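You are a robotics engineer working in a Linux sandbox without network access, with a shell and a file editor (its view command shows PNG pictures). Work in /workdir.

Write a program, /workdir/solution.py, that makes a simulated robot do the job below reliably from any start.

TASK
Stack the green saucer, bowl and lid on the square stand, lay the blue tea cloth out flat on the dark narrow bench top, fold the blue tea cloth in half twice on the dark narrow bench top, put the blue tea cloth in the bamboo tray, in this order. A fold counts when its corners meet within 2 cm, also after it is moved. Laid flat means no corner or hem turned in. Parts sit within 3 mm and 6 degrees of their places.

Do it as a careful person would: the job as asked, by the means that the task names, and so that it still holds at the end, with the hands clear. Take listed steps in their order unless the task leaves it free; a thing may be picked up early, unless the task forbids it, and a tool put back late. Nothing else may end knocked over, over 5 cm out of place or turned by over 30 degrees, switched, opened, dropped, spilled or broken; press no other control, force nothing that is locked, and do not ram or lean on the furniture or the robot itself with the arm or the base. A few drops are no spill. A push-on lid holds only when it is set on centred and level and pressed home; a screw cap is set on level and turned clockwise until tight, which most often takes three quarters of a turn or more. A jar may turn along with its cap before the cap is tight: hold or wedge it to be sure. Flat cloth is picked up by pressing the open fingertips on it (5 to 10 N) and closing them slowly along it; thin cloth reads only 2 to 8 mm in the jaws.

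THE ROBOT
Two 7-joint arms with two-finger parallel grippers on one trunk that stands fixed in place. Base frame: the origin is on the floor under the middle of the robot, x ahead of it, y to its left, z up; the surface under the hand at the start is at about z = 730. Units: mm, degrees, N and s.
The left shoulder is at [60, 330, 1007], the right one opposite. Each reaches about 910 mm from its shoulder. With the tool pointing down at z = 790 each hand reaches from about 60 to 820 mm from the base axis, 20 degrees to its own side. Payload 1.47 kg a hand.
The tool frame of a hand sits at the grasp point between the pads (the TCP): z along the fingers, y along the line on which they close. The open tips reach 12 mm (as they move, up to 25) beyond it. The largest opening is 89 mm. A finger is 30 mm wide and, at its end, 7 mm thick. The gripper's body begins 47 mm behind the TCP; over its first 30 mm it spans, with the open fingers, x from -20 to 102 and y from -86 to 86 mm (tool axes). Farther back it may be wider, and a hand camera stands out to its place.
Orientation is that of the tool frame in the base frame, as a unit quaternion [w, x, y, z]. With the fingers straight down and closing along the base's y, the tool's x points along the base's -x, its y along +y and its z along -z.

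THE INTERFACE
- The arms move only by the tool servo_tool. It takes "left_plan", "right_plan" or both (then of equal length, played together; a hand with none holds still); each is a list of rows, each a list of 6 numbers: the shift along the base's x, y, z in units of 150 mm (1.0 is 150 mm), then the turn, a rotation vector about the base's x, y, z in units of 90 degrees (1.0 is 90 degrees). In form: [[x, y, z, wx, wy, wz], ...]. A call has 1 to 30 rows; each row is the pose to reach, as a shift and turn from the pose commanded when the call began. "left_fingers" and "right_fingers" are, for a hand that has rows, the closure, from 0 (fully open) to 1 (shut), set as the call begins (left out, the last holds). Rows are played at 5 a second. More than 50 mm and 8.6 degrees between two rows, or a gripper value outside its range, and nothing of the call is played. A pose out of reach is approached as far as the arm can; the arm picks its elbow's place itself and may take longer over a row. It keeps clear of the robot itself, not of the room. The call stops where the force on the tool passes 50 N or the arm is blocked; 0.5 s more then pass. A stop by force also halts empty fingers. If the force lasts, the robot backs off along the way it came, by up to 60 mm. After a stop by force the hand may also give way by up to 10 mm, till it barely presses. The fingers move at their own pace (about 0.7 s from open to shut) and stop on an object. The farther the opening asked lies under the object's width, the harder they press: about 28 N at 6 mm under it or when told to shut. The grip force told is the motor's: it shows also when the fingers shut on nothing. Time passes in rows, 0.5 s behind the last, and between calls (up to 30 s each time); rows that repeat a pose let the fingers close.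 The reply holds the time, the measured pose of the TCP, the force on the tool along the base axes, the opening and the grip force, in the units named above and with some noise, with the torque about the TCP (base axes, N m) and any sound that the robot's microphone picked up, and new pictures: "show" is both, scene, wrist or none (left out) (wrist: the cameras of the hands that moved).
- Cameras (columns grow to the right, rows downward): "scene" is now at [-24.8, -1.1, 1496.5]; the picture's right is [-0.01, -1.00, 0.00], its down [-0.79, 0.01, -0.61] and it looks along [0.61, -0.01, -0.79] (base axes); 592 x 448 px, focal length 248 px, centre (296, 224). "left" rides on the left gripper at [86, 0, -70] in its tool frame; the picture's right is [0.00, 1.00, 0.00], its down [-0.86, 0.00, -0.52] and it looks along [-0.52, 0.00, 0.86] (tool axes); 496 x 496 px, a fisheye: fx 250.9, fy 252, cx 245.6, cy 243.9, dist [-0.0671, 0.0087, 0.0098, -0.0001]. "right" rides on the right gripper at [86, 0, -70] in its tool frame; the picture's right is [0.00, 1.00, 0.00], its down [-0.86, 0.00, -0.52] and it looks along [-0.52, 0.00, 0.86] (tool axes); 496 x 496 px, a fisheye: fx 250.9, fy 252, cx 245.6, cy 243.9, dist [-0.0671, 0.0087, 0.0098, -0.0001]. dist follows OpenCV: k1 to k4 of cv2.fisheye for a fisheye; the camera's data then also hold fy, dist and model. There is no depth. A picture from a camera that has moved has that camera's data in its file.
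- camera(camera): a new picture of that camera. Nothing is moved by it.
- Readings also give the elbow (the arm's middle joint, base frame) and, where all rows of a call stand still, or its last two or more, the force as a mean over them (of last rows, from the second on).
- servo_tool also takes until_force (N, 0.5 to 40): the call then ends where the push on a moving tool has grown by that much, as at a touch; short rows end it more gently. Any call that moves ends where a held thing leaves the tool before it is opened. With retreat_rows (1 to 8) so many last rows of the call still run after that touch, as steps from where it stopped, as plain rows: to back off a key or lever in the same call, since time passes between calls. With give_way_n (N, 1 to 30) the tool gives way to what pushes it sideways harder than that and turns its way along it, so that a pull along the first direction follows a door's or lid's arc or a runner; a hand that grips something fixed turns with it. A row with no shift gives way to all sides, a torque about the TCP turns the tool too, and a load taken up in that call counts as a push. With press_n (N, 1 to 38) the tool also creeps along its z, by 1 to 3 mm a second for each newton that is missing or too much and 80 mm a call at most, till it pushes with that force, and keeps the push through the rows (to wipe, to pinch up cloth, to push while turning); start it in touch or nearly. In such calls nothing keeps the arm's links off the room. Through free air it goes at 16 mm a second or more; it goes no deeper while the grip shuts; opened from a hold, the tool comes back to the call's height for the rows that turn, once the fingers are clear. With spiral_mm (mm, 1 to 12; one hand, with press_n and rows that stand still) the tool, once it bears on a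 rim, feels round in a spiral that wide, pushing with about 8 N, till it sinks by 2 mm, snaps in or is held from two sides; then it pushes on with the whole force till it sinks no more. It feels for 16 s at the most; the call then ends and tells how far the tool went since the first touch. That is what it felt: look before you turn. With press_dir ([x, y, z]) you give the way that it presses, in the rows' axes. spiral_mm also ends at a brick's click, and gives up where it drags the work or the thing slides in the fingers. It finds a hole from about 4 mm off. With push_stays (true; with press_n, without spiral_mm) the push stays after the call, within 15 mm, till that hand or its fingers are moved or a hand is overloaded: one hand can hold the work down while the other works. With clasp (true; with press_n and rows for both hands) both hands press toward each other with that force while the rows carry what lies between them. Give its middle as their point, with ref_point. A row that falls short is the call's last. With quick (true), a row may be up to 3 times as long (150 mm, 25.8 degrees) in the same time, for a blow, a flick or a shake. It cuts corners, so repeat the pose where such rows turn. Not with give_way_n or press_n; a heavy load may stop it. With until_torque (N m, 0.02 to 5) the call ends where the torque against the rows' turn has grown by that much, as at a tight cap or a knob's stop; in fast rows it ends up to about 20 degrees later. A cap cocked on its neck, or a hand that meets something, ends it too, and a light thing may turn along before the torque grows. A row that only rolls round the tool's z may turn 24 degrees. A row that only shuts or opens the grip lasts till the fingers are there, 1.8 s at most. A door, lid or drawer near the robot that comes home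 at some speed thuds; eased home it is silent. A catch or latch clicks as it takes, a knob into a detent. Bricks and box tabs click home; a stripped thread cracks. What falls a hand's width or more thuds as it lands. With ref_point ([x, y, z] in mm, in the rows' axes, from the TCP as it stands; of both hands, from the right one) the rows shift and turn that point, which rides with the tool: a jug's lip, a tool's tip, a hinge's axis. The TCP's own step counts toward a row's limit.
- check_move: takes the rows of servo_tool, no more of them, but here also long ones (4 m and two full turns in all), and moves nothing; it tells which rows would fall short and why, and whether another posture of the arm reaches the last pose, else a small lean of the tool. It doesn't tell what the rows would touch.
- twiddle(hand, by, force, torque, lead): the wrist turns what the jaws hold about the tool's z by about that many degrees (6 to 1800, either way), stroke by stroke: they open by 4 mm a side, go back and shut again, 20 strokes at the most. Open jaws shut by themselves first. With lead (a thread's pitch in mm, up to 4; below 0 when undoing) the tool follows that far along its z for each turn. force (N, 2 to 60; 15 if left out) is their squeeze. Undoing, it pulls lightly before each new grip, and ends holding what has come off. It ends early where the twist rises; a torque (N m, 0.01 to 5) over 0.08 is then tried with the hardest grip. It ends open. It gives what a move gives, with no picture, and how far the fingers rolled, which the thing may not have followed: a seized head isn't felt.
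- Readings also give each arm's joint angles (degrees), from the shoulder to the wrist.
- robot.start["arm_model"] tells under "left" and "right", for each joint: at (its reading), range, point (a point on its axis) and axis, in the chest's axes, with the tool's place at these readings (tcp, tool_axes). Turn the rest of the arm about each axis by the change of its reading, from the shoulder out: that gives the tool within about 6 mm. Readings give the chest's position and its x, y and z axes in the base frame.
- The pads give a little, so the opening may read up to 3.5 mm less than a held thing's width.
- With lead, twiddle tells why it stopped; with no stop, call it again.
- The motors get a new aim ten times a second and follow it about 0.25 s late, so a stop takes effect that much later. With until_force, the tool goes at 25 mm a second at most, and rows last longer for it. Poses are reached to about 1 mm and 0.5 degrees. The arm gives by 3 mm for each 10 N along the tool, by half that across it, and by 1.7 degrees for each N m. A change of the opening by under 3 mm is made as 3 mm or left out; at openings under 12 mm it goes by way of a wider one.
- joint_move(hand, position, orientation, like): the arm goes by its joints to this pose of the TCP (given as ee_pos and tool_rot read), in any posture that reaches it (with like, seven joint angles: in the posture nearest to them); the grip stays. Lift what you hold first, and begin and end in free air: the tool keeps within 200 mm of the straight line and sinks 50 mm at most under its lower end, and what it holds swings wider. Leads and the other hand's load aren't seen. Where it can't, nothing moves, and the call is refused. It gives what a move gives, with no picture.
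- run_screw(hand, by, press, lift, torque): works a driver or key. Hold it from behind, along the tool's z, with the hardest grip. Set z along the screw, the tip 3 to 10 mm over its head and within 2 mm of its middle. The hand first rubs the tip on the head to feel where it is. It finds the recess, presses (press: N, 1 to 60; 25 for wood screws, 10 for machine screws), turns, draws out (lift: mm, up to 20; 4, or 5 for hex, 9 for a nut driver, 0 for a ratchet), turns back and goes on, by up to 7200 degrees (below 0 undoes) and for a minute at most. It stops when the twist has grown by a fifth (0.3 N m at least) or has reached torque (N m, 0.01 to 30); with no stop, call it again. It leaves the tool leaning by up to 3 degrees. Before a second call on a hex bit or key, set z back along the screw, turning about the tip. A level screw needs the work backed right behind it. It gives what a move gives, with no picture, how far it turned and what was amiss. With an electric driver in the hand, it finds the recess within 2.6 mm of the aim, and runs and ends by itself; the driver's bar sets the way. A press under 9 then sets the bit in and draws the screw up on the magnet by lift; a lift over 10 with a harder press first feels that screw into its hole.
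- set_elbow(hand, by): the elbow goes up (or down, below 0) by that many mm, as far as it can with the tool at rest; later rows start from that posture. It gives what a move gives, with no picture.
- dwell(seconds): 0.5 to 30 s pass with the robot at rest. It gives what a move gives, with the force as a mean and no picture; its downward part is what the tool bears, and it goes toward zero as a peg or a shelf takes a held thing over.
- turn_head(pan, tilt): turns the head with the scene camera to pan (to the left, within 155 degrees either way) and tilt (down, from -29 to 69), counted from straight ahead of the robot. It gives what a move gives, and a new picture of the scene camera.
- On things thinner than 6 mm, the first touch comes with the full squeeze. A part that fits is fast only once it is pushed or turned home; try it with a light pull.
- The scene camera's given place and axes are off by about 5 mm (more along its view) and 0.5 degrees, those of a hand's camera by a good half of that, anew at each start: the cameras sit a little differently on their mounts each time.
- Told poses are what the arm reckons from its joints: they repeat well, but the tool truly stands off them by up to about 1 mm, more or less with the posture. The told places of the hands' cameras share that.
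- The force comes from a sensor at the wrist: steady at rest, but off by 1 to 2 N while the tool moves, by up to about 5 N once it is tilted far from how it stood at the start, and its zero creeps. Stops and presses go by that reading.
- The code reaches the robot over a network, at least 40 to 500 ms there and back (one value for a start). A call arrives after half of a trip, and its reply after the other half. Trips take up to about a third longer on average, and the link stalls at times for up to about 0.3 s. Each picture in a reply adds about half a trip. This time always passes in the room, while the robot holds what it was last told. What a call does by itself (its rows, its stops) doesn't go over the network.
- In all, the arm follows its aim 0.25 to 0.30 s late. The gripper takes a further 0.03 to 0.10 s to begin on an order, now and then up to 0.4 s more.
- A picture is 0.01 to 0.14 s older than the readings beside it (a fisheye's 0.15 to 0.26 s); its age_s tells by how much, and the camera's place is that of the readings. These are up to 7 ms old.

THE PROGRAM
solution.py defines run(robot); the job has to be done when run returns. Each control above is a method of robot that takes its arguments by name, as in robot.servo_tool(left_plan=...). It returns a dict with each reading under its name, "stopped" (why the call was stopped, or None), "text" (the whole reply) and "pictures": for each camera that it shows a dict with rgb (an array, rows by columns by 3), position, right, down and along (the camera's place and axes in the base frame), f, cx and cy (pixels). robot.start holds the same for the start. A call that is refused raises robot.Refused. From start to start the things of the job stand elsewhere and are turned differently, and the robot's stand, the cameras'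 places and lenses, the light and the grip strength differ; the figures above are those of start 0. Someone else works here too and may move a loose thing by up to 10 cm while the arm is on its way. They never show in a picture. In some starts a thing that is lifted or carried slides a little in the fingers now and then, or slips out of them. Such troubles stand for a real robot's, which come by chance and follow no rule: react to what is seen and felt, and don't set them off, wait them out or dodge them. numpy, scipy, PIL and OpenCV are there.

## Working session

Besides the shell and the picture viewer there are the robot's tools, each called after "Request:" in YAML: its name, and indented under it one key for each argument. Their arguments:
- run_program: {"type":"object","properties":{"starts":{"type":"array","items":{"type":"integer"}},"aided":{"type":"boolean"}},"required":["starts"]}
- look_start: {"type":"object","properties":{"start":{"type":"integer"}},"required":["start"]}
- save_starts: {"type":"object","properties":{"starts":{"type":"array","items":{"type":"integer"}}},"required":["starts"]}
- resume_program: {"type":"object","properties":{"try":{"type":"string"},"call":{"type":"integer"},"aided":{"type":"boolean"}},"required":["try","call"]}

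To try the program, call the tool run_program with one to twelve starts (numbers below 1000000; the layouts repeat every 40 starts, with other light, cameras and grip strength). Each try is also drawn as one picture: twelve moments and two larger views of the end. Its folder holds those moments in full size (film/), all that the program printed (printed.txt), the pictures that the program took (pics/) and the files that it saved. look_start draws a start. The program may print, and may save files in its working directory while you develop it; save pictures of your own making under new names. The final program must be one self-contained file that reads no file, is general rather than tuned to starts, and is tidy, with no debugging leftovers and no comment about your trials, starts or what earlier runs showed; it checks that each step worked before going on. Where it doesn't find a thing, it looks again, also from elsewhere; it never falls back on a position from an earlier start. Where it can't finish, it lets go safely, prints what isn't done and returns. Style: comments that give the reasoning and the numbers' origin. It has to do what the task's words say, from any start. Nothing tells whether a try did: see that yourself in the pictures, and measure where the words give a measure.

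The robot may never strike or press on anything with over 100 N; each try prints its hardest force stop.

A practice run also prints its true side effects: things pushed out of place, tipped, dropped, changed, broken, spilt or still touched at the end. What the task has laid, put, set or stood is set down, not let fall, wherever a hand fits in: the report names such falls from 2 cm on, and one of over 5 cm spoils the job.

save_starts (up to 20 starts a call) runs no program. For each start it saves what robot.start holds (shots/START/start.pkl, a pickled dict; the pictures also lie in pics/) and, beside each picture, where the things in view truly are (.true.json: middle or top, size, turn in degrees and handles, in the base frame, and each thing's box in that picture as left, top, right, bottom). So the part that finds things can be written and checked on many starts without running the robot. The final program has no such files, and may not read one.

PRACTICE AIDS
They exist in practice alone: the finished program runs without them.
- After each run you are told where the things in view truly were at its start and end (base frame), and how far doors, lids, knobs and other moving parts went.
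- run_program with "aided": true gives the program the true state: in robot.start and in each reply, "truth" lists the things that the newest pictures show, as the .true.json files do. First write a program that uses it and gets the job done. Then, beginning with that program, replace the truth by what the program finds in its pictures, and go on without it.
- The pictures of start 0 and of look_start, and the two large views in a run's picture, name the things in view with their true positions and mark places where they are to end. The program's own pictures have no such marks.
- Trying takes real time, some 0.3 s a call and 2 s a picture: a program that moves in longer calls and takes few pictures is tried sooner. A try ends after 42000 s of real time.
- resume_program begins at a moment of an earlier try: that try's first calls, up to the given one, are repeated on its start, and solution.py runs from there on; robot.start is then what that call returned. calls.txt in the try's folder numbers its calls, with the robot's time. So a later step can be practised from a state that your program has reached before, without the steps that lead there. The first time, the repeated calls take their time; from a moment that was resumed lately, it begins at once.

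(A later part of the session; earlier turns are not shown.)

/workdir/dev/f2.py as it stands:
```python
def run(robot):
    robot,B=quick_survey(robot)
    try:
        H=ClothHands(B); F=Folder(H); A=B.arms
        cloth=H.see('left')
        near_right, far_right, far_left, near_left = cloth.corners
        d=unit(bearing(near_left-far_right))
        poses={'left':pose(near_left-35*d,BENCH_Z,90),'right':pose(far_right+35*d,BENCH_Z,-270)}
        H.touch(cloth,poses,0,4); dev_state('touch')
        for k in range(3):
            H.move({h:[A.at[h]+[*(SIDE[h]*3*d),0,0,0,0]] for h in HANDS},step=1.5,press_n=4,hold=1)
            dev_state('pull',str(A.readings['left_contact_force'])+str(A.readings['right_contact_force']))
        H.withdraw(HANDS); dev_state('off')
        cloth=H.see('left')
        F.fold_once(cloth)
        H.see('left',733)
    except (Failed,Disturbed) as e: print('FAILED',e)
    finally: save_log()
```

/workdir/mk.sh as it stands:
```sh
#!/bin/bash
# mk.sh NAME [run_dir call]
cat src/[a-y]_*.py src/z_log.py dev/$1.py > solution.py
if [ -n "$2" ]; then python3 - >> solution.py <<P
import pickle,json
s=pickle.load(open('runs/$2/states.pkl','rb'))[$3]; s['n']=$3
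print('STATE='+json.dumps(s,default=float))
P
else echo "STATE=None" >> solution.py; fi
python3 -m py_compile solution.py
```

```bash
cd /workdir && cat src/j_job.py src/z_log.py
```

```text
# ---------------------------------------------------------------- the job

class Job:
    """The steps in their order, and which of them are still to do."""

    STEPS = ("stack the tea set", "lay the cloth flat", "fold the cloth twice", "put the cloth in the tray")
    LANE = 298.0    # the cloth's side, and what it may lie off the middle or askew

    def __init__(self, robot):
        self.bench = Bench(robot)
        self.stacker, self.hands = Stacker(self.bench), ClothHands(self.bench)
        self.left_to_do = list(self.STEPS)
        self.stand_was = None   # where the stand has to be put back

    def stack(self):
        self.bench.survey()
        for part in PARTS:
            self.stacker.stack(part)
        self.left_to_do = list(self.STEPS[1:])

    def make_room(self):
        missing = self.LANE - np.ptp(self.hands.lane())
        if missing > 0:
            if self.stand_was is None:
                self.stand_was = self.bench.stand.place[:2]
            self.bench.park("right")
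            self.stacker.make_room(missing + 20)

    def do_cloth(self):
        for _ in range(4):
            self.left_to_do = list(self.STEPS[1:])
            self.make_room()
            folder = Folder(self.hands)
            try:
                flat = Spreader(self.hands).spread()
                self.left_to_do.pop(0)
                packet = folder.second_fold(folder.first_fold(flat))
                self.left_to_do.pop(0)
                self.bench.locate_tray()
                folder.store(packet)
                self.left_to_do.pop(0)
                return
            except Spoilt:
                print("The folds are not neat; laying the cloth flat again.")
                dprint('  !! SPOILT')  # DEV
        raise Failed("the cloth's folds did not come out neat")

    def clear_up(self):
        """Put the stand back if it was in the way, see that the stack has held, and take the hands off the bench."""
        self.bench.park("right")
        if self.STEPS[0] not in self.left_to_do:
            self.stacker.locate_stand()
            if self.stand_was is not None and not self.stacker.push_stand(self.stand_was):
                self.left_to_do.append("put the stand back")
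            if not self.stacker.centred(PARTS[-1], within=4):
                self.left_to_do.insert(0, self.STEPS[0])
        self.bench.park("left")


def run(robot):
    job = Job(robot)
    for steps in ((job.stack, job.do_cloth), (job.hands.let_go, job.clear_up)):
        try:
            for step in steps:
                step()
        except (Failed, robot.Refused) as trouble:
            print(f"Stopping: {trouble}.")
    print("Not done: " + "; ".join(job.left_to_do) + "." if job.left_to_do else "The job is done.")


# ================= development only =================
import pickle, time as _time
LOG = []
def truth(rep):
    t = rep.get('truth') or []
    if isinstance(t, dict): t = t.get('things', t)
    return {x['name']: x for x in t}
TRUE = {}
class Spy:
    def __init__(s, robot):
        s._r = robot; s.start = robot.start; s.Refused = robot.Refused; s.n = 0; s.state = dict(robot.start)
        TRUE.update(truth(robot.start))
    def __getattr__(s, name):
        f = getattr(s._r, name)
        def g(**kw):
            if BEN[0] is not None: STATES[s.n]=snapshot(BEN[0])
            rep = f(**kw); s.n += 1
            s.state.update({k: v for k, v in rep.items() if k != 'pictures'})
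            TRUE.update(truth(rep))
            bad = [l for l in rep.get('text', '').split('\n') if 'out of reach' in l]
            if name != 'check_move' and (rep.get('stopped') or bad) and 'as was asked' not in str(rep.get('stopped')): dprint('   [%d] %s' % (s.n, str(rep.get('stopped') or bad[0])[:170]))
            if rep.get('pictures'):
                LOG.append(dict(n=s.n, tag=TAG[0], pictures={k:dict(p,rgb=cv2.imencode('.jpg',np.asarray(p['rgb']),[1,93])[1].tobytes()) for k,p in rep['pictures'].items()}, truth=truth(rep), state={k: v for k, v in s.state.items() if k.startswith(('left_', 'right_', 'clock'))}))
            return rep
        return g
TAG = ['']
BEN=[None]; STATES={}
def snapshot(B):
    return dict(wall=B.wall,offset={h:list(v) for h,v in B.offset.items()},stand=B.stand and [list(B.stand.place),B.stand.yaw],tray=B.tray and [list(B.tray.place),B.tray.yaw],at={h:list(v) for h,v in B.arms.at.items()})
def save_log():
    if BEN[0] is not None: STATES[SPY[0].n]=snapshot(BEN[0])
    pickle.dump(LOG, open('log.pkl', 'wb')); pickle.dump(STATES, open('states.pkl','wb'))
NAME={'green saucer':'green saucer','bowl':'brewing bowl','lid':'brewing bowl lid'}
def _tr(part):
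    t=TRUE.get(NAME[part.name]); return t and np.array(t['centre'],float)-[0,0,part.height/2]
def dev_pick(part,seen,support):
    t=_tr(part)
    if t is not None and (support<.6 or norm(seen-t)>2.5): dprint('   hover err',np.round(seen-t,1),'%.2f'%support)
def dev_last(part,rise,d,support):
    if support<.5 or norm(d[:2])>4: dprint('   last look',part.name,round(rise),d.round(1),'%.2f'%support)
_ST=[0]
def dev_stand(place,support):
    t=TRUE.get('square brewing stand')
    if t: _ST[0]=place[:2]-t['centre'][:2]
    if support<.35 or norm(np.atleast_1d(_ST[0]))>2: dprint('   stand err',np.round(_ST[0],1),'%.2f'%support)
def dev_hand(part,foot,tilt,support,yaw,slid):
    t=_tr(part); o=''
    if t is not None:
        e=foot-t; e[:2]-=_ST[0]; o='rel err along %.1f across %.1f z %.1f'%(e[:2]@unit(yaw),e[:2]@unit(yaw+90),e[2])
    dprint('   HAND',part.name,o,'tilt %.1f %.2f'%(tilt,support),'slid',np.round(slid,1))

_DF=[None]
def dprint(*a):
    if _DF[0] is None: _DF[0]=open('dev.txt','w')
    print(*a,file=_DF[0],flush=True)
    if a and str(a[0]).startswith('  !!'): _NB[0]+=1
_NB=[0]; _T0=_time.time(); LIMIT=[2600,6]
def dev_bound():
    if _time.time()-_T0>LIMIT[0] or _NB[0]>LIMIT[1]: raise Failed('dev bound')
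np.set_printoptions(precision=1,suppress=True,linewidth=200)
SPY=[None]
def tc(): return TRUE.get('blue tea cloth')
def dev_state(tag,extra=''):
    s=SPY[0].state; c=tc(); o=''
    if c:
        C=np.array(c['own_corners']); o=' '.join('%.0f,%.0f,%.0f'%(p[0],p[1],p[2]-730) for p in C)+' top%.0f op%.2f'%(c['top_z']-730,c['lies_open'])
        D=sorted(norm(C[i]-C[j]) for i in range(4) for j in range(i))
        if D[0]>150: o+=' L '+' '.join('%.0f'%v for v in norm(C-np.roll(C,-1,0)))+' D %.0f %.0f'%(norm(C[0]-C[2]),norm(C[1]-C[3]))
        if D[1]<60: o+=' PAIRS %.0f %.0f'%(D[0],D[1]) if D[5]>100 else ' SPREAD %.1f'%D[5]
    dprint(' #%d %-7s gap %.1f %.1f |'%(SPY[0].n,tag,s['left_finger_gap'],s['right_finger_gap']),o,extra)
def dev_cloth(cloth):
    LOG[-1]['offset']=cloth.view.place-np.array(cloth.view.picture['position']); LOG[-1]['see']=cloth.z
    dev_state('see'+('' if cloth.whole else '-cut'),'| d %.0f %.0f w %.0f %.0f dent %.1f'%(*cloth.depths,*cloth.widths,cloth.dent))
def quick_survey(robot):
    robot=Spy(robot); SPY[0]=robot
    B=Bench(robot); TAG[0]='survey'; BEN[0]=B
    B.search_part=lambda p: None; B.search_part=lambda p: np.zeros(3)
    if STATE:
        robot.n=STATE['n']; B.wall=STATE['wall']; B.offset={h:np.array(v) for h,v in STATE['offset'].items()}
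        B.stand,B.tray=(Square(np.array(STATE[k][0]),STATE[k][1]) for k in('stand','tray')); B.arms.at={h:np.array(v) for h,v in STATE['at'].items()}
    else: B.survey()
    B.parts={p:B.stand.place+[0,0,p.seat] for p in PARTS}
    dprint('edge %.0f'%B.edge,'offset',B.offset,'calls',robot.n); TAG[0]='cloth'
    return robot,B

STAGES=[False]
def dev_stage(hands):
    if STAGES[0]: dev_state('stage',' '.join('F%.0f'%SPY[0].state[h+'_contact_force'][2] for h in hands))
def dev_stack():
    try: return 'stack '+' '.join('%.1f/%s'%(norm(np.subtract(TRUE[n]['centre'],TRUE['square brewing stand']['centre'])[:2]),TRUE[n]['tilt']) for n in NAME.values())
    except KeyError: return ''
MAXLAYS=6
import os as _os
STARTNO=int(_os.getcwd().split('start')[-1]) if 'start' in _os.getcwd() else 0
```

```bash
cd /workdir && ./mk.sh t2 && tail -3 solution.py && cat sm.py f2.py | head -80
```

```text
    finally:
        dev_state('END',dev_stack()+' real %.0f'%(_time.time()-t0)); save_log()
STATE=None
# sm.py [run number]: one line a try
import sys,glob,re
n=sys.argv[1] if len(sys.argv)>1 else sorted(glob.glob('runs/*_start*'))[-1][5:8]
for d in sorted(glob.glob('runs/%s_start*'%n),key=lambda d:int(d.split('start')[1])):
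    o=[]; last=''
    try: lines=open(d+'/dev.txt').read().split('\n')
    except FileNotFoundError: print(d,'no log'); continue
    on=False
    for l in lines:
        if l.startswith('STACKED'): on=True; m=re.search(r'#(\d+) edge (\d+) lane (\S+) (\S+)',l); o.append('#%s e%s w%d'%(m[1],m[2],float(m[4])-float(m[3])))
        if not on: continue
        m=re.match(r' #(\d+) (\S+) +gap (\S+) (\S+)',l)
        if m:
            q=re.search(r'(PAIRS \d+ \d+|SPREAD \d+)',l); op=re.search(r'top(\d+) op([\d.]+)',l)
            if m[2].startswith('see'): o.append(q[1].replace('PAIRS ','P').replace('SPREAD ','S').replace(' ','/') if q else op[2][1:] if op and op[2][0]=='0' else '1.' if op else 'see')
            elif m[2]=='shut': o.append('g'+m[4])
            elif m[2]=='END': o.append('END#%s %s'%(m[1],l.split('stack')[-1] if 'stack' in l else l.split()[-1]))
        elif l.startswith('  take'): o.append('LAY')
        elif l.startswith('  fetch'): o.append('fetch')
        elif l.startswith('  pull'): o.append('pull')
        elif l.startswith('  shake'): o.append('shake')
        elif l.startswith('  dog-ear'): o.append('ear')
        elif l.startswith('   no way'): o.append('NOWAY')
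        elif l.startswith('   pushed'): o.append(l.strip())
        elif l.startswith('   heights'): o.append('h%d'%max(map(float,re.findall(r'[\d.]+',l))))
        elif l.startswith('  !!'): o.append('<'+l[5:30]+'>')
    print(d[5:].replace('_start',':'),' '.join(o),'|',open(d+'/printed.txt').read().strip().split('\n')[-1][:40])
# f2.py run: fold 2 and the transfer, as signed offsets of the top half (u: away from the 2nd fold, v: sideways), z of the corners
import sys,glob,re,numpy as np
def corners(l):
    m=re.findall(r'(-?\d+),(-?\d+),(-?\d+)',l); return np.array(m,float) if len(m)==4 else None
for d in sorted(sum((glob.glob('runs/%s_start*'%n) for n in sys.argv[1:]),[]),key=lambda d:int(d.split('start')[1])):
    L=open(d+'/dev.txt').read().split('\n'); o=[]; top=None; nl=0
    for l in L:
        if l.startswith('STACKED'): o.append('e%s %s'%(l.split()[3],l.split()[-1]))
        if l.startswith('  take'): nl+=1
        if l.startswith('  !!'): o.append('!'+l.split()[-1])
        m=re.match(r' #(\d+) (\S+)',l); C=corners(l)
        if not m or C is None: continue
        t=m[2]
        if top is None and re.match(r'up-?\d',t): top=np.argsort(C[:,0])[:2]; bot=np.argsort(C[:,0])[2:]; o.append('lays%d %s len%.0f'%(nl,t,C[bot,0].mean()-C[top,0].mean())); continue
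        if top is None: continue
        if t=='taut': o.append(l.split('|')[1].split('f0')[1].split('far')[0] if 'f0' in l else ''); continue
        if t=='over': o.append(' '.join(l.split('moved')[1].split())+'\n     ' if 'moved' in l else ''); continue
        if 'SPREAD' not in l or t=='END': continue
        off=(C[top].mean(0)-C[bot].mean(0))
        o.append('%s%+.0f,%+.0f z%.0f(%s)'%('' if t=='see' else t[:3]+':',off[0],off[1],np.ptp(C[:,2]),l.split('SPREAD')[1].split()[0][:-2]))
    print(d[9:].replace('start',''),' '.join(o))
```

Request:
run_program:
  starts: [240,244,245,249,250,251,280,284,285,289,290,291]
  aided: true

```text
start 240: the program ran to its end; ended at 1101 s after 523 calls; force stops 0; side effects: none; picture: runs/085_start240/film.png
truly, at the start (base frame, mm): square brewing stand middle [685.0, 291.0, 737.0], turned -162.0 degrees; green saucer middle [679.0, 449.0, 739.0], turned 128.0 degrees; brewing bowl middle [478.0, 407.0, 753.0], turned 20.0 degrees; brewing bowl lid middle [516.0, 250.0, 743.0], turned 66.0 degrees; blue tea cloth middle [691.0, 57.0, 746.0], its own corners [[672.0, 9.0, 731.0], [674.0, 114.0, 731.0], [755.0, 147.0, 731.0], [699.0, -77.0, 731.0]], 33% lying open; dark narrow bench top top [624.0, -265.0, 730.0], turned -90.0 degrees; cloth tray top [600.0, -255.0, 735.0], turned -90.0 degrees; bamboo tray middle [600.0, -255.0, 739.0], turned -90.0 degrees; upper lantern storey middle [510.0, -455.0, 750.0], turned -90.0 degrees; large lantern roof middle [635.0, -500.0, 753.0], turned -90.0 degrees; lantern floor middle [510.0, -555.0, 745.0], turned -90.0 degrees
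truly, at the end (base frame, mm): square brewing stand middle [685.0, 291.0, 737.0], turned -162.0 degrees; green saucer middle [685.0, 291.0, 748.0], turned 128.0 degrees; brewing bowl middle [685.0, 291.0, 767.0], turned 20.0 degrees; brewing bowl lid middle [685.0, 290.0, 797.0], turned 67.0 degrees; blue tea cloth middle [602.0, -259.0, 738.0], its own corners [[665.0, -194.0, 737.0], [666.0, -196.0, 737.0], [666.0, -196.0, 736.0], [661.0, -188.0, 737.0]], 27% lying open; dark narrow bench top top [624.0, -265.0, 730.0], turned -90.0 degrees; cloth tray top [600.0, -255.0, 735.0], turned -90.0 degrees; upper lantern storey middle [510.0, -455.0, 750.0], turned -90.0 degrees; lantern floor middle [510.0, -555.0, 745.0], turned -90.0 degrees; bamboo tray middle [600.0, -255.0, 739.0], turned -90.0 degrees; large lantern roof middle [635.0, -500.0, 753.0], turned -90.0 degrees; small pink petal middle [388.0, 697.0, 769.0], turned 0.0 degrees; lotus bud middle [527.0, 713.0, 796.0], turned -90.0 degrees; frog finial middle [500.0, -670.0, 746.0], turned -90.0 degrees; small pink petal middle [458.0, 731.0, 769.0], turned 0.0 degrees; finished pagoda lantern middle [778.0, -530.0, 869.0], turned -90.0 degrees
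The folds are not neat; laying the cloth flat again.
Spreading the cloth: the fingers caught nothing; looking again.
Spreading the cloth: the fingers caught nothing; looking again.
The job is done.

start 244: the program ran to its end; ended at 593 s after 296 calls; force stops 0; side effects: none; picture: runs/085_start244/film.png
truly, at the start (base frame, mm): square brewing stand middle [576.0, 269.0, 737.0], turned 6.0 degrees; green saucer middle [664.0, 407.0, 739.0], turned 100.0 degrees; brewing bowl middle [414.0, 398.0, 753.0], turned -11.0 degrees; brewing bowl lid middle [348.0, 291.0, 743.0], turned 38.0 degrees; blue tea cloth middle [550.0, 13.0, 746.0], its own corners [[522.0, -42.0, 731.0], [506.0, 75.0, 732.0], [651.0, 80.0, 731.0], [545.0, -110.0, 731.0]], 32% lying open; dark narrow bench top top [524.0, -265.0, 730.0], turned -90.0 degrees; cloth tray top [500.0, -255.0, 735.0], turned -90.0 degrees; bamboo tray middle [500.0, -255.0, 739.0], turned -90.0 degrees; upper lantern storey middle [410.0, -455.0, 750.0], turned -90.0 degrees
truly, at the end (base frame, mm): square brewing stand middle [576.0, 269.0, 737.0], turned 6.0 degrees; green saucer middle [575.0, 270.0, 748.0], turned -166.0 degrees; brewing bowl middle [575.0, 270.0, 767.0], turned -13.0 degrees; brewing bowl lid middle [574.0, 269.0, 797.0], turned 38.0 degrees; blue tea cloth middle [504.0, -259.0, 738.0], its own corners [[569.0, -193.0, 737.0], [564.0, -194.0, 736.0], [564.0, -194.0, 745.0], [572.0, -195.0, 744.0]], 25% lying open; dark narrow bench top top [524.0, -265.0, 730.0], turned -90.0 degrees; cloth tray top [500.0, -255.0, 735.0], turned -90.0 degrees; upper lantern storey middle [410.0, -455.0, 750.0], turned -90.0 degrees; lantern floor middle [410.0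, -555.0, 745.0], turned -90.0 degrees; bamboo tray middle [500.0, -255.0, 739.0], turned -90.0 degrees; large lantern roof middle [535.0, -500.0, 753.0], turned -90.0 degrees; finished pagoda lantern middle [677.0, -530.0, 869.0], turned -90.0 degrees; lotus bud middle [427.0, 712.0, 796.0], turned -90.0 degrees; frog finial middle [400.0, -670.0, 746.0], turned -90.0 degrees; small pink petal middle [288.0, 697.0, 769.0], turned 0.0 degrees; lantern plinth middle [539.0, -680.0, 748.0], turned -90.0 degrees
The job is done.

start 245: the program ran to its end; ended at 680 s after 335 calls; force stops 0; side effects: none; picture: runs/085_start245/film.png
truly, at the start (base frame, mm): square brewing stand middle [564.0, 241.0, 737.0], turned 133.0 degrees; green saucer middle [523.0, 413.0, 739.0], turned -14.0 degrees; brewing bowl middle [396.0, 399.0, 753.0], turned -38.0 degrees; brewing bowl lid middle [372.0, 276.0, 743.0], turned -160.0 degrees; blue tea cloth middle [547.0, -3.0, 748.0], its own corners [[526.0, -46.0, 733.0], [513.0, 74.0, 731.0], [614.0, 91.0, 731.0], [568.0, -135.0, 731.0]], 35% lying open; dark narrow bench top top [524.0, -265.0, 730.0], turned -90.0 degrees; cloth tray top [500.0, -255.0, 735.0], turned -90.0 degrees; bamboo tray middle [500.0, -255.0, 739.0], turned -90.0 degrees; upper lantern storey middle [410.0, -455.0, 750.0], turned -90.0 degrees; lotus bud middle [427.0, 713.0, 796.0], turned -90.0 degrees; large lantern roof middle [535.0, -500.0, 753.0], turned -90.0 degrees
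truly, at the end (base frame, mm): square brewing stand middle [564.0, 241.0, 737.0], turned 133.0 degrees; green saucer middle [564.0, 241.0, 748.0], turned -57.0 degrees; brewing bowl middle [564.0, 240.0, 767.0], turned -66.0 degrees; brewing bowl lid middle [565.0, 241.0, 797.0], turned -161.0 degrees; blue tea cloth middle [502.0, -258.0, 738.0], its own corners [[564.0, -186.0, 739.0], [565.0, -194.0, 738.0], [570.0, -195.0, 736.0], [565.0, -194.0, 736.0]], 26% lying open; dark narrow bench top top [524.0, -265.0, 730.0], turned -90.0 degrees; cloth tray top [500.0, -255.0, 735.0], turned -90.0 degrees; upper lantern storey middle [410.0, -455.0, 750.0], turned -90.0 degrees; lantern floor middle [410.0, -555.0, 745.0], turned -90.0 degrees; bamboo tray middle [500.0, -255.0, 739.0], turned -90.0 degrees; large lantern roof middle [535.0, -500.0, 753.0], turned -90.0 degrees; finished pagoda lantern middle [678.0, -530.0, 869.0], turned -90.0 degrees; lotus bud middle [427.0, 713.0, 796.0], turned -90.0 degrees; frog finial middle [400.0, -670.0, 746.0], turned -90.0 degrees; small pink petal middle [288.0, 697.0, 769.0], turned 0.0 degrees; lantern plinth middle [540.0, -680.0, 748.0], turned -90.0 degrees
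The job is done.

start 249: the program ran to its end; ended at 1217 s after 578 calls; force stops 0; side effects: none; picture: runs/085_start249/film.png
truly, at the start (base frame, mm): square brewing stand middle [678.0, 211.0, 737.0], turned 95.0 degrees; green saucer middle [724.0, 373.0, 739.0], turned -124.0 degrees; brewing bowl middle [523.0, 362.0, 753.0], turned 172.0 degrees; brewing bowl lid middle [522.0, 214.0, 743.0], turned 133.0 degrees; blue tea cloth middle [675.0, 5.0, 747.0], its own corners [[670.0, -41.0, 731.0], [666.0, 62.0, 731.0], [746.0, 94.0, 731.0], [693.0, -123.0, 731.0]], 31% lying open; dark narrow bench top top [624.0, -265.0, 730.0], turned -90.0 degrees; cloth tray top [600.0, -255.0, 735.0], turned -90.0 degrees; bamboo tray middle [600.0, -255.0, 739.0], turned -90.0 degrees; upper lantern storey middle [510.0, -455.0, 750.0], turned -90.0 degrees
truly, at the end (base frame, mm): square brewing stand middle [678.0, 211.0, 737.0], turned 95.0 degrees; green saucer middle [678.0, 211.0, 748.0], turned -125.0 degrees; brewing bowl middle [678.0, 210.0, 767.0], turned 173.0 degrees; brewing bowl lid middle [679.0, 210.0, 797.0], turned 135.0 degrees; blue tea cloth middle [601.0, -261.0, 738.0], its own corners [[660.0, -187.0, 736.0], [665.0, -194.0, 736.0], [666.0, -198.0, 736.0], [661.0, -198.0, 736.0]], 27% lying open; dark narrow bench top top [624.0, -265.0, 730.0], turned -90.0 degrees; cloth tray top [600.0, -255.0, 735.0], turned -90.0 degrees; upper lantern storey middle [510.0, -455.0, 750.0], turned -90.0 degrees; lantern floor middle [510.0, -555.0, 745.0], turned -90.0 degrees; bamboo tray middle [600.0, -255.0, 739.0], turned -90.0 degrees; large lantern roof middle [635.0, -500.0, 753.0], turned -90.0 degrees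; small pink petal middle [388.0, 697.0, 769.0], turned 0.0 degrees; lotus bud middle [527.0, 712.0, 796.0], turned -90.0 degrees; frog finial middle [500.0, -670.0, 746.0], turned -90.0 degrees; small pink petal middle [458.0, 731.0, 769.0], turned 0.0 degrees; finished pagoda lantern middle [777.0, -530.0, 869.0], turned -90.0 degrees
The folds are not neat; laying the cloth flat again.
The job is done.

start 250: the program ran to its end; ended at 643 s after 290 calls; force stops 0; side effects: none; picture: runs/085_start250/film.png
truly, at the start (base frame, mm): square brewing stand middle [607.0, 269.0, 737.0], turned 23.0 degrees; green saucer middle [586.0, 449.0, 739.0], turned -70.0 degrees; brewing bowl middle [383.0, 388.0, 753.0], turned 5.0 degrees; brewing bowl lid middle [444.0, 268.0, 743.0], turned -145.0 degrees; blue tea cloth middle [504.0, 2.0, 746.0], its own corners [[521.0, -26.0, 731.0], [468.0, 58.0, 731.0], [574.0, 94.0, 731.0], [561.0, -114.0, 731.0]], 32% lying open; dark narrow bench top top [524.0, -265.0, 730.0], turned -90.0 degrees; cloth tray top [500.0, -255.0, 735.0], turned -90.0 degrees; bamboo tray middle [500.0, -255.0, 739.0], turned -90.0 degrees
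truly, at the end (base frame, mm): square brewing stand middle [607.0, 269.0, 737.0], turned 23.0 degrees; green saucer middle [608.0, 270.0, 748.0], turned -69.0 degrees; brewing bowl middle [608.0, 270.0, 767.0], turned 6.0 degrees; brewing bowl lid middle [608.0, 270.0, 797.0], turned -146.0 degrees; blue tea cloth middle [501.0, -257.0, 738.0], its own corners [[568.0, -196.0, 737.0], [560.0, -196.0, 736.0], [565.0, -188.0, 739.0], [568.0, -190.0, 738.0]], 26% lying open; dark narrow bench top top [524.0, -265.0, 730.0], turned -90.0 degrees; cloth tray top [500.0, -255.0, 735.0], turned -90.0 degrees; upper lantern storey middle [410.0, -455.0, 750.0], turned -90.0 degrees; bamboo tray middle [500.0, -255.0, 739.0], turned -90.0 degrees; lantern floor middle [410.0, -555.0, 745.0], turned -90.0 degrees; large lantern roof middle [535.0, -500.0, 753.0], turned -90.0 degrees; finished pagoda lantern middle [677.0, -530.0, 869.0], turned -90.0 degrees; lotus bud middle [427.0, 712.0, 796.0], turned -90.0 degrees; frog finial middle [400.0, -670.0, 746.0], turned -90.0 degrees; small pink petal middle [288.0, 697.0, 769.0], turned 0.0 degrees; lantern plinth middle [539.0, -680.0, 748.0], turned -90.0 degrees
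The job is done.

start 251: the program ran to its end; ended at 693 s after 297 calls; force stops 0; side effects: none; picture: runs/085_start251/film.png
truly, at the start (base frame, mm): square brewing stand middle [723.0, 255.0, 737.0], turned 80.0 degrees; green saucer middle [719.0, 441.0, 739.0], turned 27.0 degrees; brewing bowl middle [514.0, 250.0, 753.0], turned 79.0 degrees; brewing bowl lid middle [472.0, 349.0, 743.0], turned 113.0 degrees; blue tea cloth middle [715.0, -17.0, 747.0], its own corners [[718.0, -65.0, 731.0], [691.0, 45.0, 731.0], [784.0, 66.0, 731.0], [745.0, -142.0, 731.0]], 30% lying open; dark narrow bench top top [624.0, -265.0, 730.0], turned -90.0 degrees; cloth tray top [600.0, -255.0, 735.0], turned -90.0 degrees; bamboo tray middle [600.0, -255.0, 739.0], turned -90.0 degrees; upper lantern storey middle [510.0, -455.0, 750.0], turned -90.0 degrees; large lantern roof middle [635.0, -500.0, 753.0], turned -90.0 degrees; lantern floor middle [510.0, -555.0, 745.0], turned -90.0 degrees; finished pagoda lantern middle [778.0, -530.0, 869.0], turned -90.0 degrees
truly, at the end (base frame, mm): square brewing stand middle [723.0, 255.0, 737.0], turned 80.0 degrees; green saucer middle [723.0, 255.0, 748.0], turned 128.0 degrees; brewing bowl middle [722.0, 255.0, 767.0], turned 80.0 degrees; brewing bowl lid middle [722.0, 254.0, 797.0], turned 113.0 degrees; blue tea cloth middle [602.0, -259.0, 738.0], its own corners [[671.0, -196.0, 737.0], [666.0, -197.0, 736.0], [663.0, -190.0, 742.0], [665.0, -196.0, 741.0]], 27% lying open; dark narrow bench top top [624.0, -265.0, 730.0], turned -90.0 degrees; cloth tray top [600.0, -255.0, 735.0], turned -90.0 degrees; upper lantern storey middle [510.0, -455.0, 750.0], turned -90.0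 degrees; lantern floor middle [510.0, -555.0, 745.0], turned -90.0 degrees; bamboo tray middle [600.0, -255.0, 739.0], turned -90.0 degrees; large lantern roof middle [635.0, -500.0, 753.0], turned -90.0 degrees; small pink petal middle [388.0, 697.0, 769.0], turned 0.0 degrees; lotus bud middle [527.0, 713.0, 796.0], turned -90.0 degrees; frog finial middle [500.0, -670.0, 746.0], turned -90.0 degrees; small pink petal middle [458.0, 731.0, 769.0], turned 0.0 degrees; finished pagoda lantern middle [778.0, -530.0, 869.0], turned -90.0 degrees
The job is done.

start 280: the program ran to its end; ended at 669 s after 299 calls; force stops 0; side effects: none; picture: runs/085_start280/film.png
truly, at the start (base frame, mm): square brewing stand middle [685.0, 291.0, 737.0], turned -162.0 degrees; green saucer middle [679.0, 449.0, 739.0], turned 128.0 degrees; brewing bowl middle [479.0, 407.0, 753.0], turned 20.0 degrees; brewing bowl lid middle [516.0, 249.0, 743.0], turned 66.0 degrees; blue tea cloth middle [691.0, 56.0, 746.0], its own corners [[672.0, 8.0, 731.0], [674.0, 114.0, 731.0], [755.0, 147.0, 731.0], [699.0, -77.0, 731.0]], 33% lying open; dark narrow bench top top [624.0, -265.0, 730.0], turned -90.0 degrees; cloth tray top [600.0, -255.0, 735.0], turned -90.0 degrees; bamboo tray middle [600.0, -255.0, 739.0], turned -90.0 degrees; upper lantern storey middle [510.0, -455.0, 750.0], turned -90.0 degrees
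truly, at the end (base frame, mm): square brewing stand middle [685.0, 291.0, 737.0], turned -162.0 degrees; green saucer middle [685.0, 290.0, 748.0], turned 128.0 degrees; brewing bowl middle [686.0, 290.0, 767.0], turned 20.0 degrees; brewing bowl lid middle [686.0, 290.0, 797.0], turned 66.0 degrees; blue tea cloth middle [606.0, -254.0, 738.0], its own corners [[543.0, -319.0, 736.0], [544.0, -318.0, 737.0], [536.0, -316.0, 738.0], [531.0, -311.0, 738.0]], 27% lying open; dark narrow bench top top [624.0, -265.0, 730.0], turned -90.0 degrees; cloth tray top [600.0, -255.0, 735.0], turned -90.0 degrees; upper lantern storey middle [510.0, -455.0, 750.0], turned -90.0 degrees; lantern floor middle [510.0, -555.0, 745.0], turned -90.0 degrees; bamboo tray middle [600.0, -255.0, 739.0], turned -90.0 degrees; large lantern roof middle [635.0, -500.0, 753.0], turned -90.0 degrees; small pink petal middle [388.0, 697.0, 769.0], turned 0.0 degrees; lotus bud middle [527.0, 712.0, 796.0], turned -90.0 degrees; frog finial middle [500.0, -670.0, 746.0], turned -90.0 degrees; small pink petal middle [458.0, 731.0, 769.0], turned 0.0 degrees; finished pagoda lantern middle [777.0, -530.0, 869.0], turned -90.0 degrees
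The job is done.

start 284: the program ran to its end; ended at 603 s after 282 calls; force stops 0; side effects: none; picture: runs/085_start284/film.png
truly, at the start (base frame, mm): square brewing stand middle [576.0, 270.0, 737.0], turned 6.0 degrees; green saucer middle [664.0, 407.0, 739.0], turned 100.0 degrees; brewing bowl middle [414.0, 398.0, 753.0], turned -10.0 degrees; brewing bowl lid middle [348.0, 291.0, 743.0], turned 38.0 degrees; blue tea cloth middle [550.0, 13.0, 746.0], its own corners [[522.0, -42.0, 731.0], [506.0, 76.0, 732.0], [651.0, 80.0, 731.0], [545.0, -110.0, 731.0]], 32% lying open; dark narrow bench top top [524.0, -265.0, 730.0], turned -90.0 degrees; cloth tray top [500.0, -255.0, 735.0], turned -90.0 degrees; bamboo tray middle [500.0, -255.0, 739.0], turned -90.0 degrees
truly, at the end (base frame, mm): square brewing stand middle [576.0, 270.0, 737.0], turned 6.0 degrees; green saucer middle [576.0, 270.0, 748.0], turned -160.0 degrees; brewing bowl middle [576.0, 271.0, 767.0], turned -11.0 degrees; brewing bowl lid middle [576.0, 270.0, 797.0], turned 38.0 degrees; blue tea cloth middle [504.0, -255.0, 738.0], its own corners [[435.0, -319.0, 737.0], [435.0, -312.0, 740.0], [441.0, -321.0, 736.0], [441.0, -320.0, 736.0]], 26% lying open; dark narrow bench top top [524.0, -265.0, 730.0], turned -90.0 degrees; cloth tray top [500.0, -255.0, 735.0], turned -90.0 degrees; upper lantern storey middle [410.0, -455.0, 750.0], turned -90.0 degrees; lantern floor middle [410.0, -555.0, 745.0], turned -90.0 degrees; bamboo tray middle [500.0, -255.0, 739.0], turned -90.0 degrees; large lantern roof middle [535.0, -500.0, 753.0], turned -90.0 degrees; finished pagoda lantern middle [678.0, -530.0, 869.0], turned -90.0 degrees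; lotus bud middle [427.0, 713.0, 796.0], turned -90.0 degrees; frog finial middle [400.0, -670.0, 746.0], turned -90.0 degrees; small pink petal middle [288.0, 697.0, 769.0], turned 0.0 degrees; lantern plinth middle [540.0, -680.0, 748.0], turned -90.0 degrees
Folding the cloth: stopped in row 4 (right hand): the arm was blocked (hand on something outside); the commanded pose is now the measured one; looking again.
The job is done.

start 285: the program ran to its end; ended at 486 s after 263 calls; force stops 0; side effects: none; picture: runs/085_start285/film.png
truly, at the start (base frame, mm): square brewing stand middle [564.0, 241.0, 737.0], turned 133.0 degrees; green saucer middle [523.0, 413.0, 739.0], turned -14.0 degrees; brewing bowl middle [396.0, 399.0, 753.0], turned -38.0 degrees; brewing bowl lid middle [372.0, 276.0, 743.0], turned -160.0 degrees; blue tea cloth middle [547.0, -3.0, 748.0], its own corners [[526.0, -46.0, 733.0], [513.0, 74.0, 731.0], [614.0, 91.0, 731.0], [568.0, -135.0, 731.0]], 35% lying open; dark narrow bench top top [524.0, -265.0, 730.0], turned -90.0 degrees; cloth tray top [500.0, -255.0, 735.0], turned -90.0 degrees; bamboo tray middle [500.0, -255.0, 739.0], turned -90.0 degrees; upper lantern storey middle [410.0, -455.0, 750.0], turned -90.0 degrees
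truly, at the end (base frame, mm): square brewing stand middle [564.0, 241.0, 737.0], turned 133.0 degrees; green saucer middle [564.0, 240.0, 748.0], turned -60.0 degrees; brewing bowl middle [563.0, 241.0, 767.0], turned -38.0 degrees; brewing bowl lid middle [563.0, 242.0, 797.0], turned -160.0 degrees; blue tea cloth middle [500.0, -255.0, 738.0], its own corners [[436.0, -321.0, 736.0], [437.0, -322.0, 737.0], [430.0, -320.0, 737.0], [436.0, -315.0, 736.0]], 26% lying open; dark narrow bench top top [524.0, -265.0, 730.0], turned -90.0 degrees; cloth tray top [500.0, -255.0, 735.0], turned -90.0 degrees; upper lantern storey middle [410.0, -455.0, 750.0], turned -90.0 degrees; bamboo tray middle [500.0, -255.0, 739.0], turned -90.0 degrees; lantern floor middle [410.0, -555.0, 745.0], turned -90.0 degrees; large lantern roof middle [535.0, -500.0, 753.0], turned -90.0 degrees; finished pagoda lantern middle [678.0, -530.0, 869.0], turned -90.0 degrees; lotus bud middle [427.0, 713.0, 796.0], turned -90.0 degrees; frog finial middle [400.0, -670.0, 746.0], turned -90.0 degrees; small pink petal middle [288.0, 697.0, 769.0], turned 0.0 degrees; lantern plinth middle [540.0, -680.0, 748.0], turned -90.0 degrees
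Folding the cloth: stopped in row 4 (right hand): the arm was blocked (hand on something outside); the commanded pose is now the measured one; looking again.
The job is done.

start 289: the program ran to its end; ended at 660 s after 291 calls; force stops 0; side effects: none; picture: runs/085_start289/film.png
truly, at the start (base frame, mm): square brewing stand middle [678.0, 211.0, 737.0], turned 95.0 degrees; green saucer middle [724.0, 373.0, 739.0], turned -124.0 degrees; brewing bowl middle [523.0, 362.0, 753.0], turned 172.0 degrees; brewing bowl lid middle [522.0, 214.0, 743.0], turned 133.0 degrees; blue tea cloth middle [675.0, 5.0, 747.0], its own corners [[670.0, -41.0, 731.0], [666.0, 62.0, 731.0], [746.0, 94.0, 731.0], [693.0, -123.0, 731.0]], 31% lying open; dark narrow bench top top [624.0, -265.0, 730.0], turned -90.0 degrees; cloth tray top [600.0, -255.0, 735.0], turned -90.0 degrees; bamboo tray middle [600.0, -255.0, 739.0], turned -90.0 degrees
truly, at the end (base frame, mm): square brewing stand middle [678.0, 211.0, 737.0], turned 95.0 degrees; green saucer middle [678.0, 210.0, 748.0], turned -124.0 degrees; brewing bowl middle [679.0, 211.0, 767.0], turned 168.0 degrees; brewing bowl lid middle [678.0, 211.0, 797.0], turned 129.0 degrees; blue tea cloth middle [607.0, -255.0, 738.0], its own corners [[538.0, -319.0, 741.0], [536.0, -312.0, 742.0], [545.0, -318.0, 736.0], [543.0, -322.0, 737.0]], 27% lying open; dark narrow bench top top [624.0, -265.0, 730.0], turned -90.0 degrees; cloth tray top [600.0, -255.0, 735.0], turned -90.0 degrees; upper lantern storey middle [510.0, -455.0, 750.0], turned -90.0 degrees; lantern floor middle [510.0, -555.0, 745.0], turned -90.0 degrees; bamboo tray middle [600.0, -255.0, 739.0], turned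 -90.0 degrees; large lantern roof middle [635.0, -500.0, 753.0], turned -90.0 degrees; small pink petal middle [388.0, 697.0, 769.0], turned 0.0 degrees; lotus bud middle [527.0, 712.0, 796.0], turned -90.0 degrees; frog finial middle [500.0, -670.0, 746.0], turned -90.0 degrees; small pink petal middle [458.0, 731.0, 769.0], turned 0.0 degrees; finished pagoda lantern middle [777.0, -530.0, 869.0], turned -90.0 degrees
The job is done.

start 290: the program ran to its end; ended at 595 s after 302 calls; force stops 0; side effects: none; picture: runs/085_start290/film.png
truly, at the start (base frame, mm): square brewing stand middle [607.0, 270.0, 737.0], turned 23.0 degrees; green saucer middle [586.0, 449.0, 739.0], turned -70.0 degrees; brewing bowl middle [383.0, 388.0, 753.0], turned 5.0 degrees; brewing bowl lid middle [444.0, 269.0, 743.0], turned -145.0 degrees; blue tea cloth middle [504.0, 3.0, 746.0], its own corners [[521.0, -26.0, 731.0], [468.0, 58.0, 731.0], [574.0, 94.0, 731.0], [561.0, -113.0, 731.0]], 32% lying open; dark narrow bench top top [524.0, -265.0, 730.0], turned -90.0 degrees; cloth tray top [500.0, -255.0, 735.0], turned -90.0 degrees; bamboo tray middle [500.0, -255.0, 739.0], turned -90.0 degrees
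truly, at the end (base frame, mm): square brewing stand middle [607.0, 270.0, 737.0], turned 23.0 degrees; green saucer middle [607.0, 269.0, 748.0], turned -72.0 degrees; brewing bowl middle [606.0, 270.0, 767.0], turned 5.0 degrees; brewing bowl lid middle [606.0, 271.0, 797.0], turned -145.0 degrees; blue tea cloth middle [513.0, -255.0, 738.0], its own corners [[446.0, -324.0, 737.0], [451.0, -314.0, 740.0], [450.0, -314.0, 736.0], [448.0, -321.0, 736.0]], 26% lying open; dark narrow bench top top [524.0, -265.0, 730.0], turned -90.0 degrees; cloth tray top [500.0, -255.0, 735.0], turned -90.0 degrees; upper lantern storey middle [410.0, -455.0, 750.0], turned -90.0 degrees; lantern floor middle [410.0, -555.0, 745.0], turned -90.0 degrees; bamboo tray middle [500.0, -255.0, 739.0], turned -90.0 degrees; large lantern roof middle [535.0, -500.0, 753.0], turned -90.0 degrees; finished pagoda lantern middle [678.0, -530.0, 869.0], turned -90.0 degrees; lotus bud middle [427.0, 713.0, 796.0], turned -90.0 degrees; frog finial middle [400.0, -670.0, 746.0], turned -90.0 degrees; small pink petal middle [288.0, 697.0, 769.0], turned 0.0 degrees; lantern plinth middle [540.0, -680.0, 748.0], turned -90.0 degrees
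Folding the cloth: stopped in row 4 (right hand): the arm was blocked (hand on something outside); the commanded pose is now the measured one; looking again.
The job is done.

start 291: the program ran to its end; ended at 739 s after 304 calls; force stops 0; side effects: none; picture: runs/085_start291/film.png
truly, at the start (base frame, mm): square brewing stand middle [723.0, 254.0, 737.0], turned 80.0 degrees; green saucer middle [719.0, 441.0, 739.0], turned 27.0 degrees; brewing bowl middle [514.0, 250.0, 753.0], turned 79.0 degrees; brewing bowl lid middle [472.0, 349.0, 743.0], turned 113.0 degrees; blue tea cloth middle [715.0, -17.0, 747.0], its own corners [[718.0, -65.0, 731.0], [691.0, 45.0, 731.0], [785.0, 66.0, 731.0], [745.0, -142.0, 731.0]], 30% lying open; dark narrow bench top top [624.0, -265.0, 730.0], turned -90.0 degrees; cloth tray top [600.0, -255.0, 735.0], turned -90.0 degrees; small pink petal middle [388.0, 697.0, 769.0], turned 0.0 degrees; lotus bud middle [527.0, 712.0, 796.0], turned -90.0 degrees; small pink petal middle [388.0, 765.0, 769.0], turned 0.0 degrees; small pink petal middle [458.0, 731.0, 769.0], turned 0.0 degrees; bamboo tray middle [600.0, -255.0, 739.0], turned -90.0 degrees; small pink petal middle [388.0, 833.0, 769.0], turned 0.0 degrees; small pink petal middle [458.0, 799.0, 769.0], turned 0.0 degrees; petal rack middle [453.0, 765.0, 740.0], turned -90.0 degrees; seed pod middle [528.0, 825.0, 771.0], turned 90.0 degrees
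truly, at the end (base frame, mm): square brewing stand middle [723.0, 254.0, 737.0], turned 80.0 degrees; green saucer middle [723.0, 253.0, 748.0], turned 27.0 degrees; brewing bowl middle [723.0, 254.0, 767.0], turned 79.0 degrees; brewing bowl lid middle [723.0, 254.0, 797.0], turned 113.0 degrees; blue tea cloth middle [613.0, -256.0, 738.0], its own corners [[542.0, -313.0, 737.0], [540.0, -308.0, 740.0], [549.0, -316.0, 736.0], [549.0, -323.0, 736.0]], 27% lying open; dark narrow bench top top [624.0, -265.0, 730.0], turned -90.0 degrees; cloth tray top [600.0, -255.0, 735.0], turned -90.0 degrees; upper lantern storey middle [510.0, -455.0, 750.0], turned -90.0 degrees; lantern floor middle [510.0, -555.0, 745.0], turned -90.0 degrees; bamboo tray middle [600.0, -255.0, 739.0], turned -90.0 degrees; large lantern roof middle [635.0, -500.0, 753.0], turned -90.0 degrees; small pink petal middle [388.0, 697.0, 769.0], turned 0.0 degrees; lotus bud middle [527.0, 712.0, 796.0], turned -90.0 degrees; frog finial middle [500.0, -670.0, 746.0], turned -90.0 degrees; small pink petal middle [458.0, 731.0, 769.0], turned 0.0 degrees; finished pagoda lantern middle [777.0, -530.0, 869.0], turned -90.0 degrees
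Spreading the cloth: the fingers caught nothing; looking again.
Spreading the cloth: the fingers caught nothing; looking again.
The job is done.
```

```bash
cd /workdir && python3 sm.py 085; python3 f2.py 085; grep -h VARIANT runs/085_*/dev.txt | tr '\n' ' '; grep -h 'last look' runs/085_*/dev.txt
```

```text
085:240 #74 e399 w374 .33 fetch .33 pull .40 LAY .92 LAY .97 1. h6 P4/5 P6/6 P5/6 g2.7 S8 S8 S8 g2.7 S14 <SPOILT> S14 .37 LAY <the fingers caught nothin> .35 LAY <the fingers caught nothin> .36 LAY .65 fetch .62 LAY .97 1. h16 P6/16 P7/17 P8/14 g2.0 S4 S4 S4 g2.4 S9 END#523  0.0/0 0.0/0 1.0/0 real 2197 | The job is done.
085:244 #83 e296 w364 .32 fetch .34 pull .50 LAY .87 LAY .93 .96 1. h4 P2/4 P2/4 g2.0 S95 S95 S96 g2.5 S11 END#296  1.4/0 1.4/0 2.0/0 real 1127 | The job is done.
085:245 #123 e300 w316 .35 fetch .39 pull .52 LAY .95 LAY .99 h4 P2/6 P1/6 P1/7 g2.0 S8 S7 S7 g2.3 S11 END#335  0.0/0 1.0/0 1.0/0 real 1188 | The job is done.
085:249 #74 e399 w303 .31 fetch .32 pull .41 LAY .93 LAY .95 .97 .98 h4 P12/30 P10/33 P10/34 g2.1 S31 <SPOILT> S31 pull S40 fetch S37 pull S49 pull S41 shake .48 LAY .51 fetch .50 fetch .51 fetch .51 pull .49 LAY .84 .93 .93 fetch .94 .96 .97 .98 h5 P1/3 P2/3 P2/3 g2.1 S9 S8 S9 g2.9 S12 END#578  0.0/0 1.0/0 1.4/0 real 2151 | The job is done.
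085:250 #74 e297 w350 .32 fetch .33 pull .38 LAY .82 LAY .99 .99 h7 P3/7 P2/6 P3/5 g2.0 S15 S16 S16 g2.3 S10 END#290  1.4/0 1.4/0 1.4/0 real 1177 | The job is done.
085:251 #84 e399 w344 .30 fetch .33 pull .43 LAY .90 LAY .92 .95 h4 P4/14 P5/15 P5/15 g2.1 S8 S8 S8 g2.3 S11 END#297  0.0/0 1.0/0 1.4/0 real 1220 | The job is done.
085:280 #74 e398 w374 .33 fetch .32 pull .41 LAY .82 LAY .97 .98 .99 h3 P1/6 P2/6 P2/8 g2.0 S5 S4 S5 g2.3 S14 END#299  1.0/0 1.4/0 1.4/0 real 1208 | The job is done.
085:284 #76 e299 w362 .32 fetch .34 pull .50 LAY .88 LAY .98 h5 P5/6 P5/6 P5/6 g2.1 S5 S6 S5 g2.3 <stopped in row 4 (right h> S11 END#282  0.0/0 1.0/0 0.0/0 real 1114 | The job is done.
085:285 #74 e300 w314 .35 fetch .40 pull .53 LAY .96 .98 h5 P3/5 P2/5 g1.9 S10 S10 S10 g2.5 <stopped in row 4 (right h> S7 END#263  1.0/0 1.0/0 1.4/0 real 871 | The job is done.
085:289 #74 e398 w305 .31 fetch .31 pull .42 LAY .88 pull .90 LAY .97 .98 h5 P2/2 P3/3 P3/3 g2.2 S5 S6 S5 g2.5 S13 END#291  1.0/0 1.0/0 0.0/0 real 1177 | The job is done.
085:290 #82 e300 w349 .32 fetch .33 LAY .73 pull .81 LAY .97 .98 h6 P3/13 P3/11 P3/12 g2.3 S16 S16 S16 g3.2 <stopped in row 4 (right h> S11 END#302  1.0/0 1.0/0 1.4/0 real 1133 | The job is done.
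085:291 #74 e401 w342 .30 fetch .36 LAY .82 LAY <the fingers caught nothin> .80 LAY <the fingers caught nothin> .81 LAY .96 .97 h6 P2/2 P1/1 P0/2 g1.9 S13 S13 S13 g2.4 S17 END#304  1.0/0 0.0/0 0.0/0 real 1337 | The job is done.
240 e399 1.0/0 lays2 up15 len272 end 635.9 lean [-7.2 1.5]
      -6,+0 z3(8) +0,-7 z3(8) -1,-7 z3(8) up1:-0,-7 z3(8) shu:-2,-8 z3(11) pin:-2,-8 z3(10) han:+12,-2 z10(24) edg:+8,-7 z5(21) in:+0,-12 z3(15) +0,-11 z3(14) !SPOILT +0,-11 z3(14) pin:+7,+8 z26(39) !nothing !nothing   end 636.4 lean [-7.3 1.6]
      +0,-2 z3(4) +2,+0 z3(4) +2,+0 z3(4) up1:+1,+0 z3(3) shu:+2,+0 z3(4) pin:+2,+0 z3(4) han:+4,+2 z6(24) edg:+7,+0 z5(23) in:-2,+4 z1(10) -2,+3 z1(9)
244 e296 2.0/0 lays2 up16 len268 end 533.2 lean [-10. -0.5]
      -40,+23 z8(95) -22,-40 z8(95) -27,-38 z8(96) up1:-26,-38 z9(95) shu:-28,-38 z7(96) pin:-28,-38 z7(96) han:+20,-4 z6(28) edg:+18,-10 z7(28) in:-2,+0 z9(11) -2,+1 z9(11)
245 e300 1.0/0 lays2 up14 len272 end 536.9 lean [-10. -0.3]
      +2,+1 z3(8) -1,+2 z3(7) -1,+2 z3(7) up1:-1,+2 z3(7) shu:-1,+2 z3(8) pin:-2,+2 z3(7) han:+13,-1 z5(19) edg:+6,-2 z2(11) in:+3,-6 z3(12) +3,-4 z3(11)
249 e399 0.0/0 lays2 up13 len266 end 637.0 lean [-10. 0.2]
      +10,+12 z9(31) !SPOILT +10,+12 z9(31) +8,+20 z6(40) +8,+19 z6(37) +10,+29 z4(49) +4,+25 z3(41) pin:-0,+36 z10(57)   end 637.2 lean [-9.4 0.1]
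      +4,-1 z2(9) +1,+4 z2(8) +1,+4 z2(9) up1:+1,+4 z2(9) shu:+2,+4 z2(8) pin:+2,+4 z2(8) han:-8,+6 z7(19) edg:-16,+5 z5(31) in:-2,+8 z1(13) -1,+8 z0(12)
250 e297 1.4/0 lays2 up15 len269 end 535.6 lean [-10. -0.4]
      -8,+2 z4(15) -1,-9 z4(16) -2,-9 z4(16) up1:-2,-9 z4(16) shu:-2,-10 z4(16) pin:-2,-9 z4(16) han:+16,-6 z9(23) edg:+10,-7 z8(15) in:-2,-7 z2(9) -2,-7 z3(10)
251 e399 1.4/0 lays2 up15 len267 end 635.7 lean [-9. 0.7]
      -2,-2 z6(8) +2,-0 z5(8) +2,-2 z5(8) up1:+1,-2 z5(8) shu:+1,-2 z5(8) pin:+2,-2 z5(8) han:+28,+6 z9(40) edg:+30,-5 z7(42) in:+4,-4 z6(11) +4,-4 z6(11)
280 e398 1.4/0 lays2 up15 len274 end 635.4 lean [-7.8 1.7]
      -0,-3 z3(5) -2,+1 z3(4) -3,+1 z3(5) up1:-2,+1 z3(4) shu:-2,+2 z3(4) pin:-2,+1 z3(4) han:+12,-3 z11(23) edg:+11,-1 z8(19) in:+10,-6 z2(15) +10,-5 z2(14)
284 e299 0.0/0 lays2 up13 len270 end 536.6 lean [-10. 0.3]
      +2,-2 z3(5) -2,-2 z3(6) -2,-2 z3(5) up1:-2,-2 z3(6) shu:-2,-2 z3(5) pin:-3,-2 z3(5) han:+12,-4 z6(21) edg:+9,-0 z5(13) in:+7,-5 z4(12) !one +6,-5 z4(11)
285 e300 1.4/0 lays1 up14 len270 end 536.3 lean [-10. -0.]
      -4,+0 z3(10) +1,+4 z3(10) +0,+4 z3(10) up1:+1,+4 z3(9) shu:+0,+4 z3(10) pin:+0,+4 z3(10) han:+12,+6 z5(22) edg:+9,+9 z1(21) in:+3,+3 z1(9) !one +2,+3 z1(7)
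289 e398 0.0/0 lays2 up14 len272 end 636.0 lean [-10. 0.3]
      +1,-2 z3(5) -3,-1 z3(6) -2,-1 z3(5) up1:-2,-1 z3(5) shu:-3,+0 z3(6) pin:-4,-1 z3(7) han:+20,-4 z9(33) edg:+22,-2 z5(25) in:+9,-5 z5(15) +7,-4 z6(13)
290 e300 1.4/0 lays2 up13 len272 end 537.0 lean [-10. 0.3]
      -6,+8 z3(16) +8,+6 z3(16) +8,+6 z3(16) up1:+8,+6 z3(16) shu:+7,+6 z4(16) pin:+8,+6 z3(16) han:+21,+0 z9(30) edg:+24,+4 z13(36) in:+0,+1 z4(10) !one +0,+2 z4(11)
291 e401 0.0/0 !nothing !nothing lays4 up16 len270 end 633.2 lean [-9.2 0.8]
      +5,-4 z6(13) -4,-6 z6(13) -4,-5 z6(13) up1:-3,-6 z6(12) shu:-5,-6 z7(14) pin:-4,-5 z6(13) han:+13,-8 z9(23) edg:+16,-6 z9(24) in:+8,-9 z4(18) +8,-9 z4(17)
VARIANT E 240 VARIANT E 244 VARIANT E 245 VARIANT E 249 VARIANT E 250 VARIANT E 251 VARIANT D 280 VARIANT D 284 VARIANT D 285 VARIANT D 289 VARIANT D 290 VARIANT D 291    last look bowl 26 [-10.2  -0.2   2.1] 0.16
   last look lid 15 [1.6 6.7 1. ] 0.11
   last look green saucer 14 [13.5 -9.9 -7.8] 0.16
   last look green saucer 14 [ -7.5 -10.9  -3.8] 0.13
```

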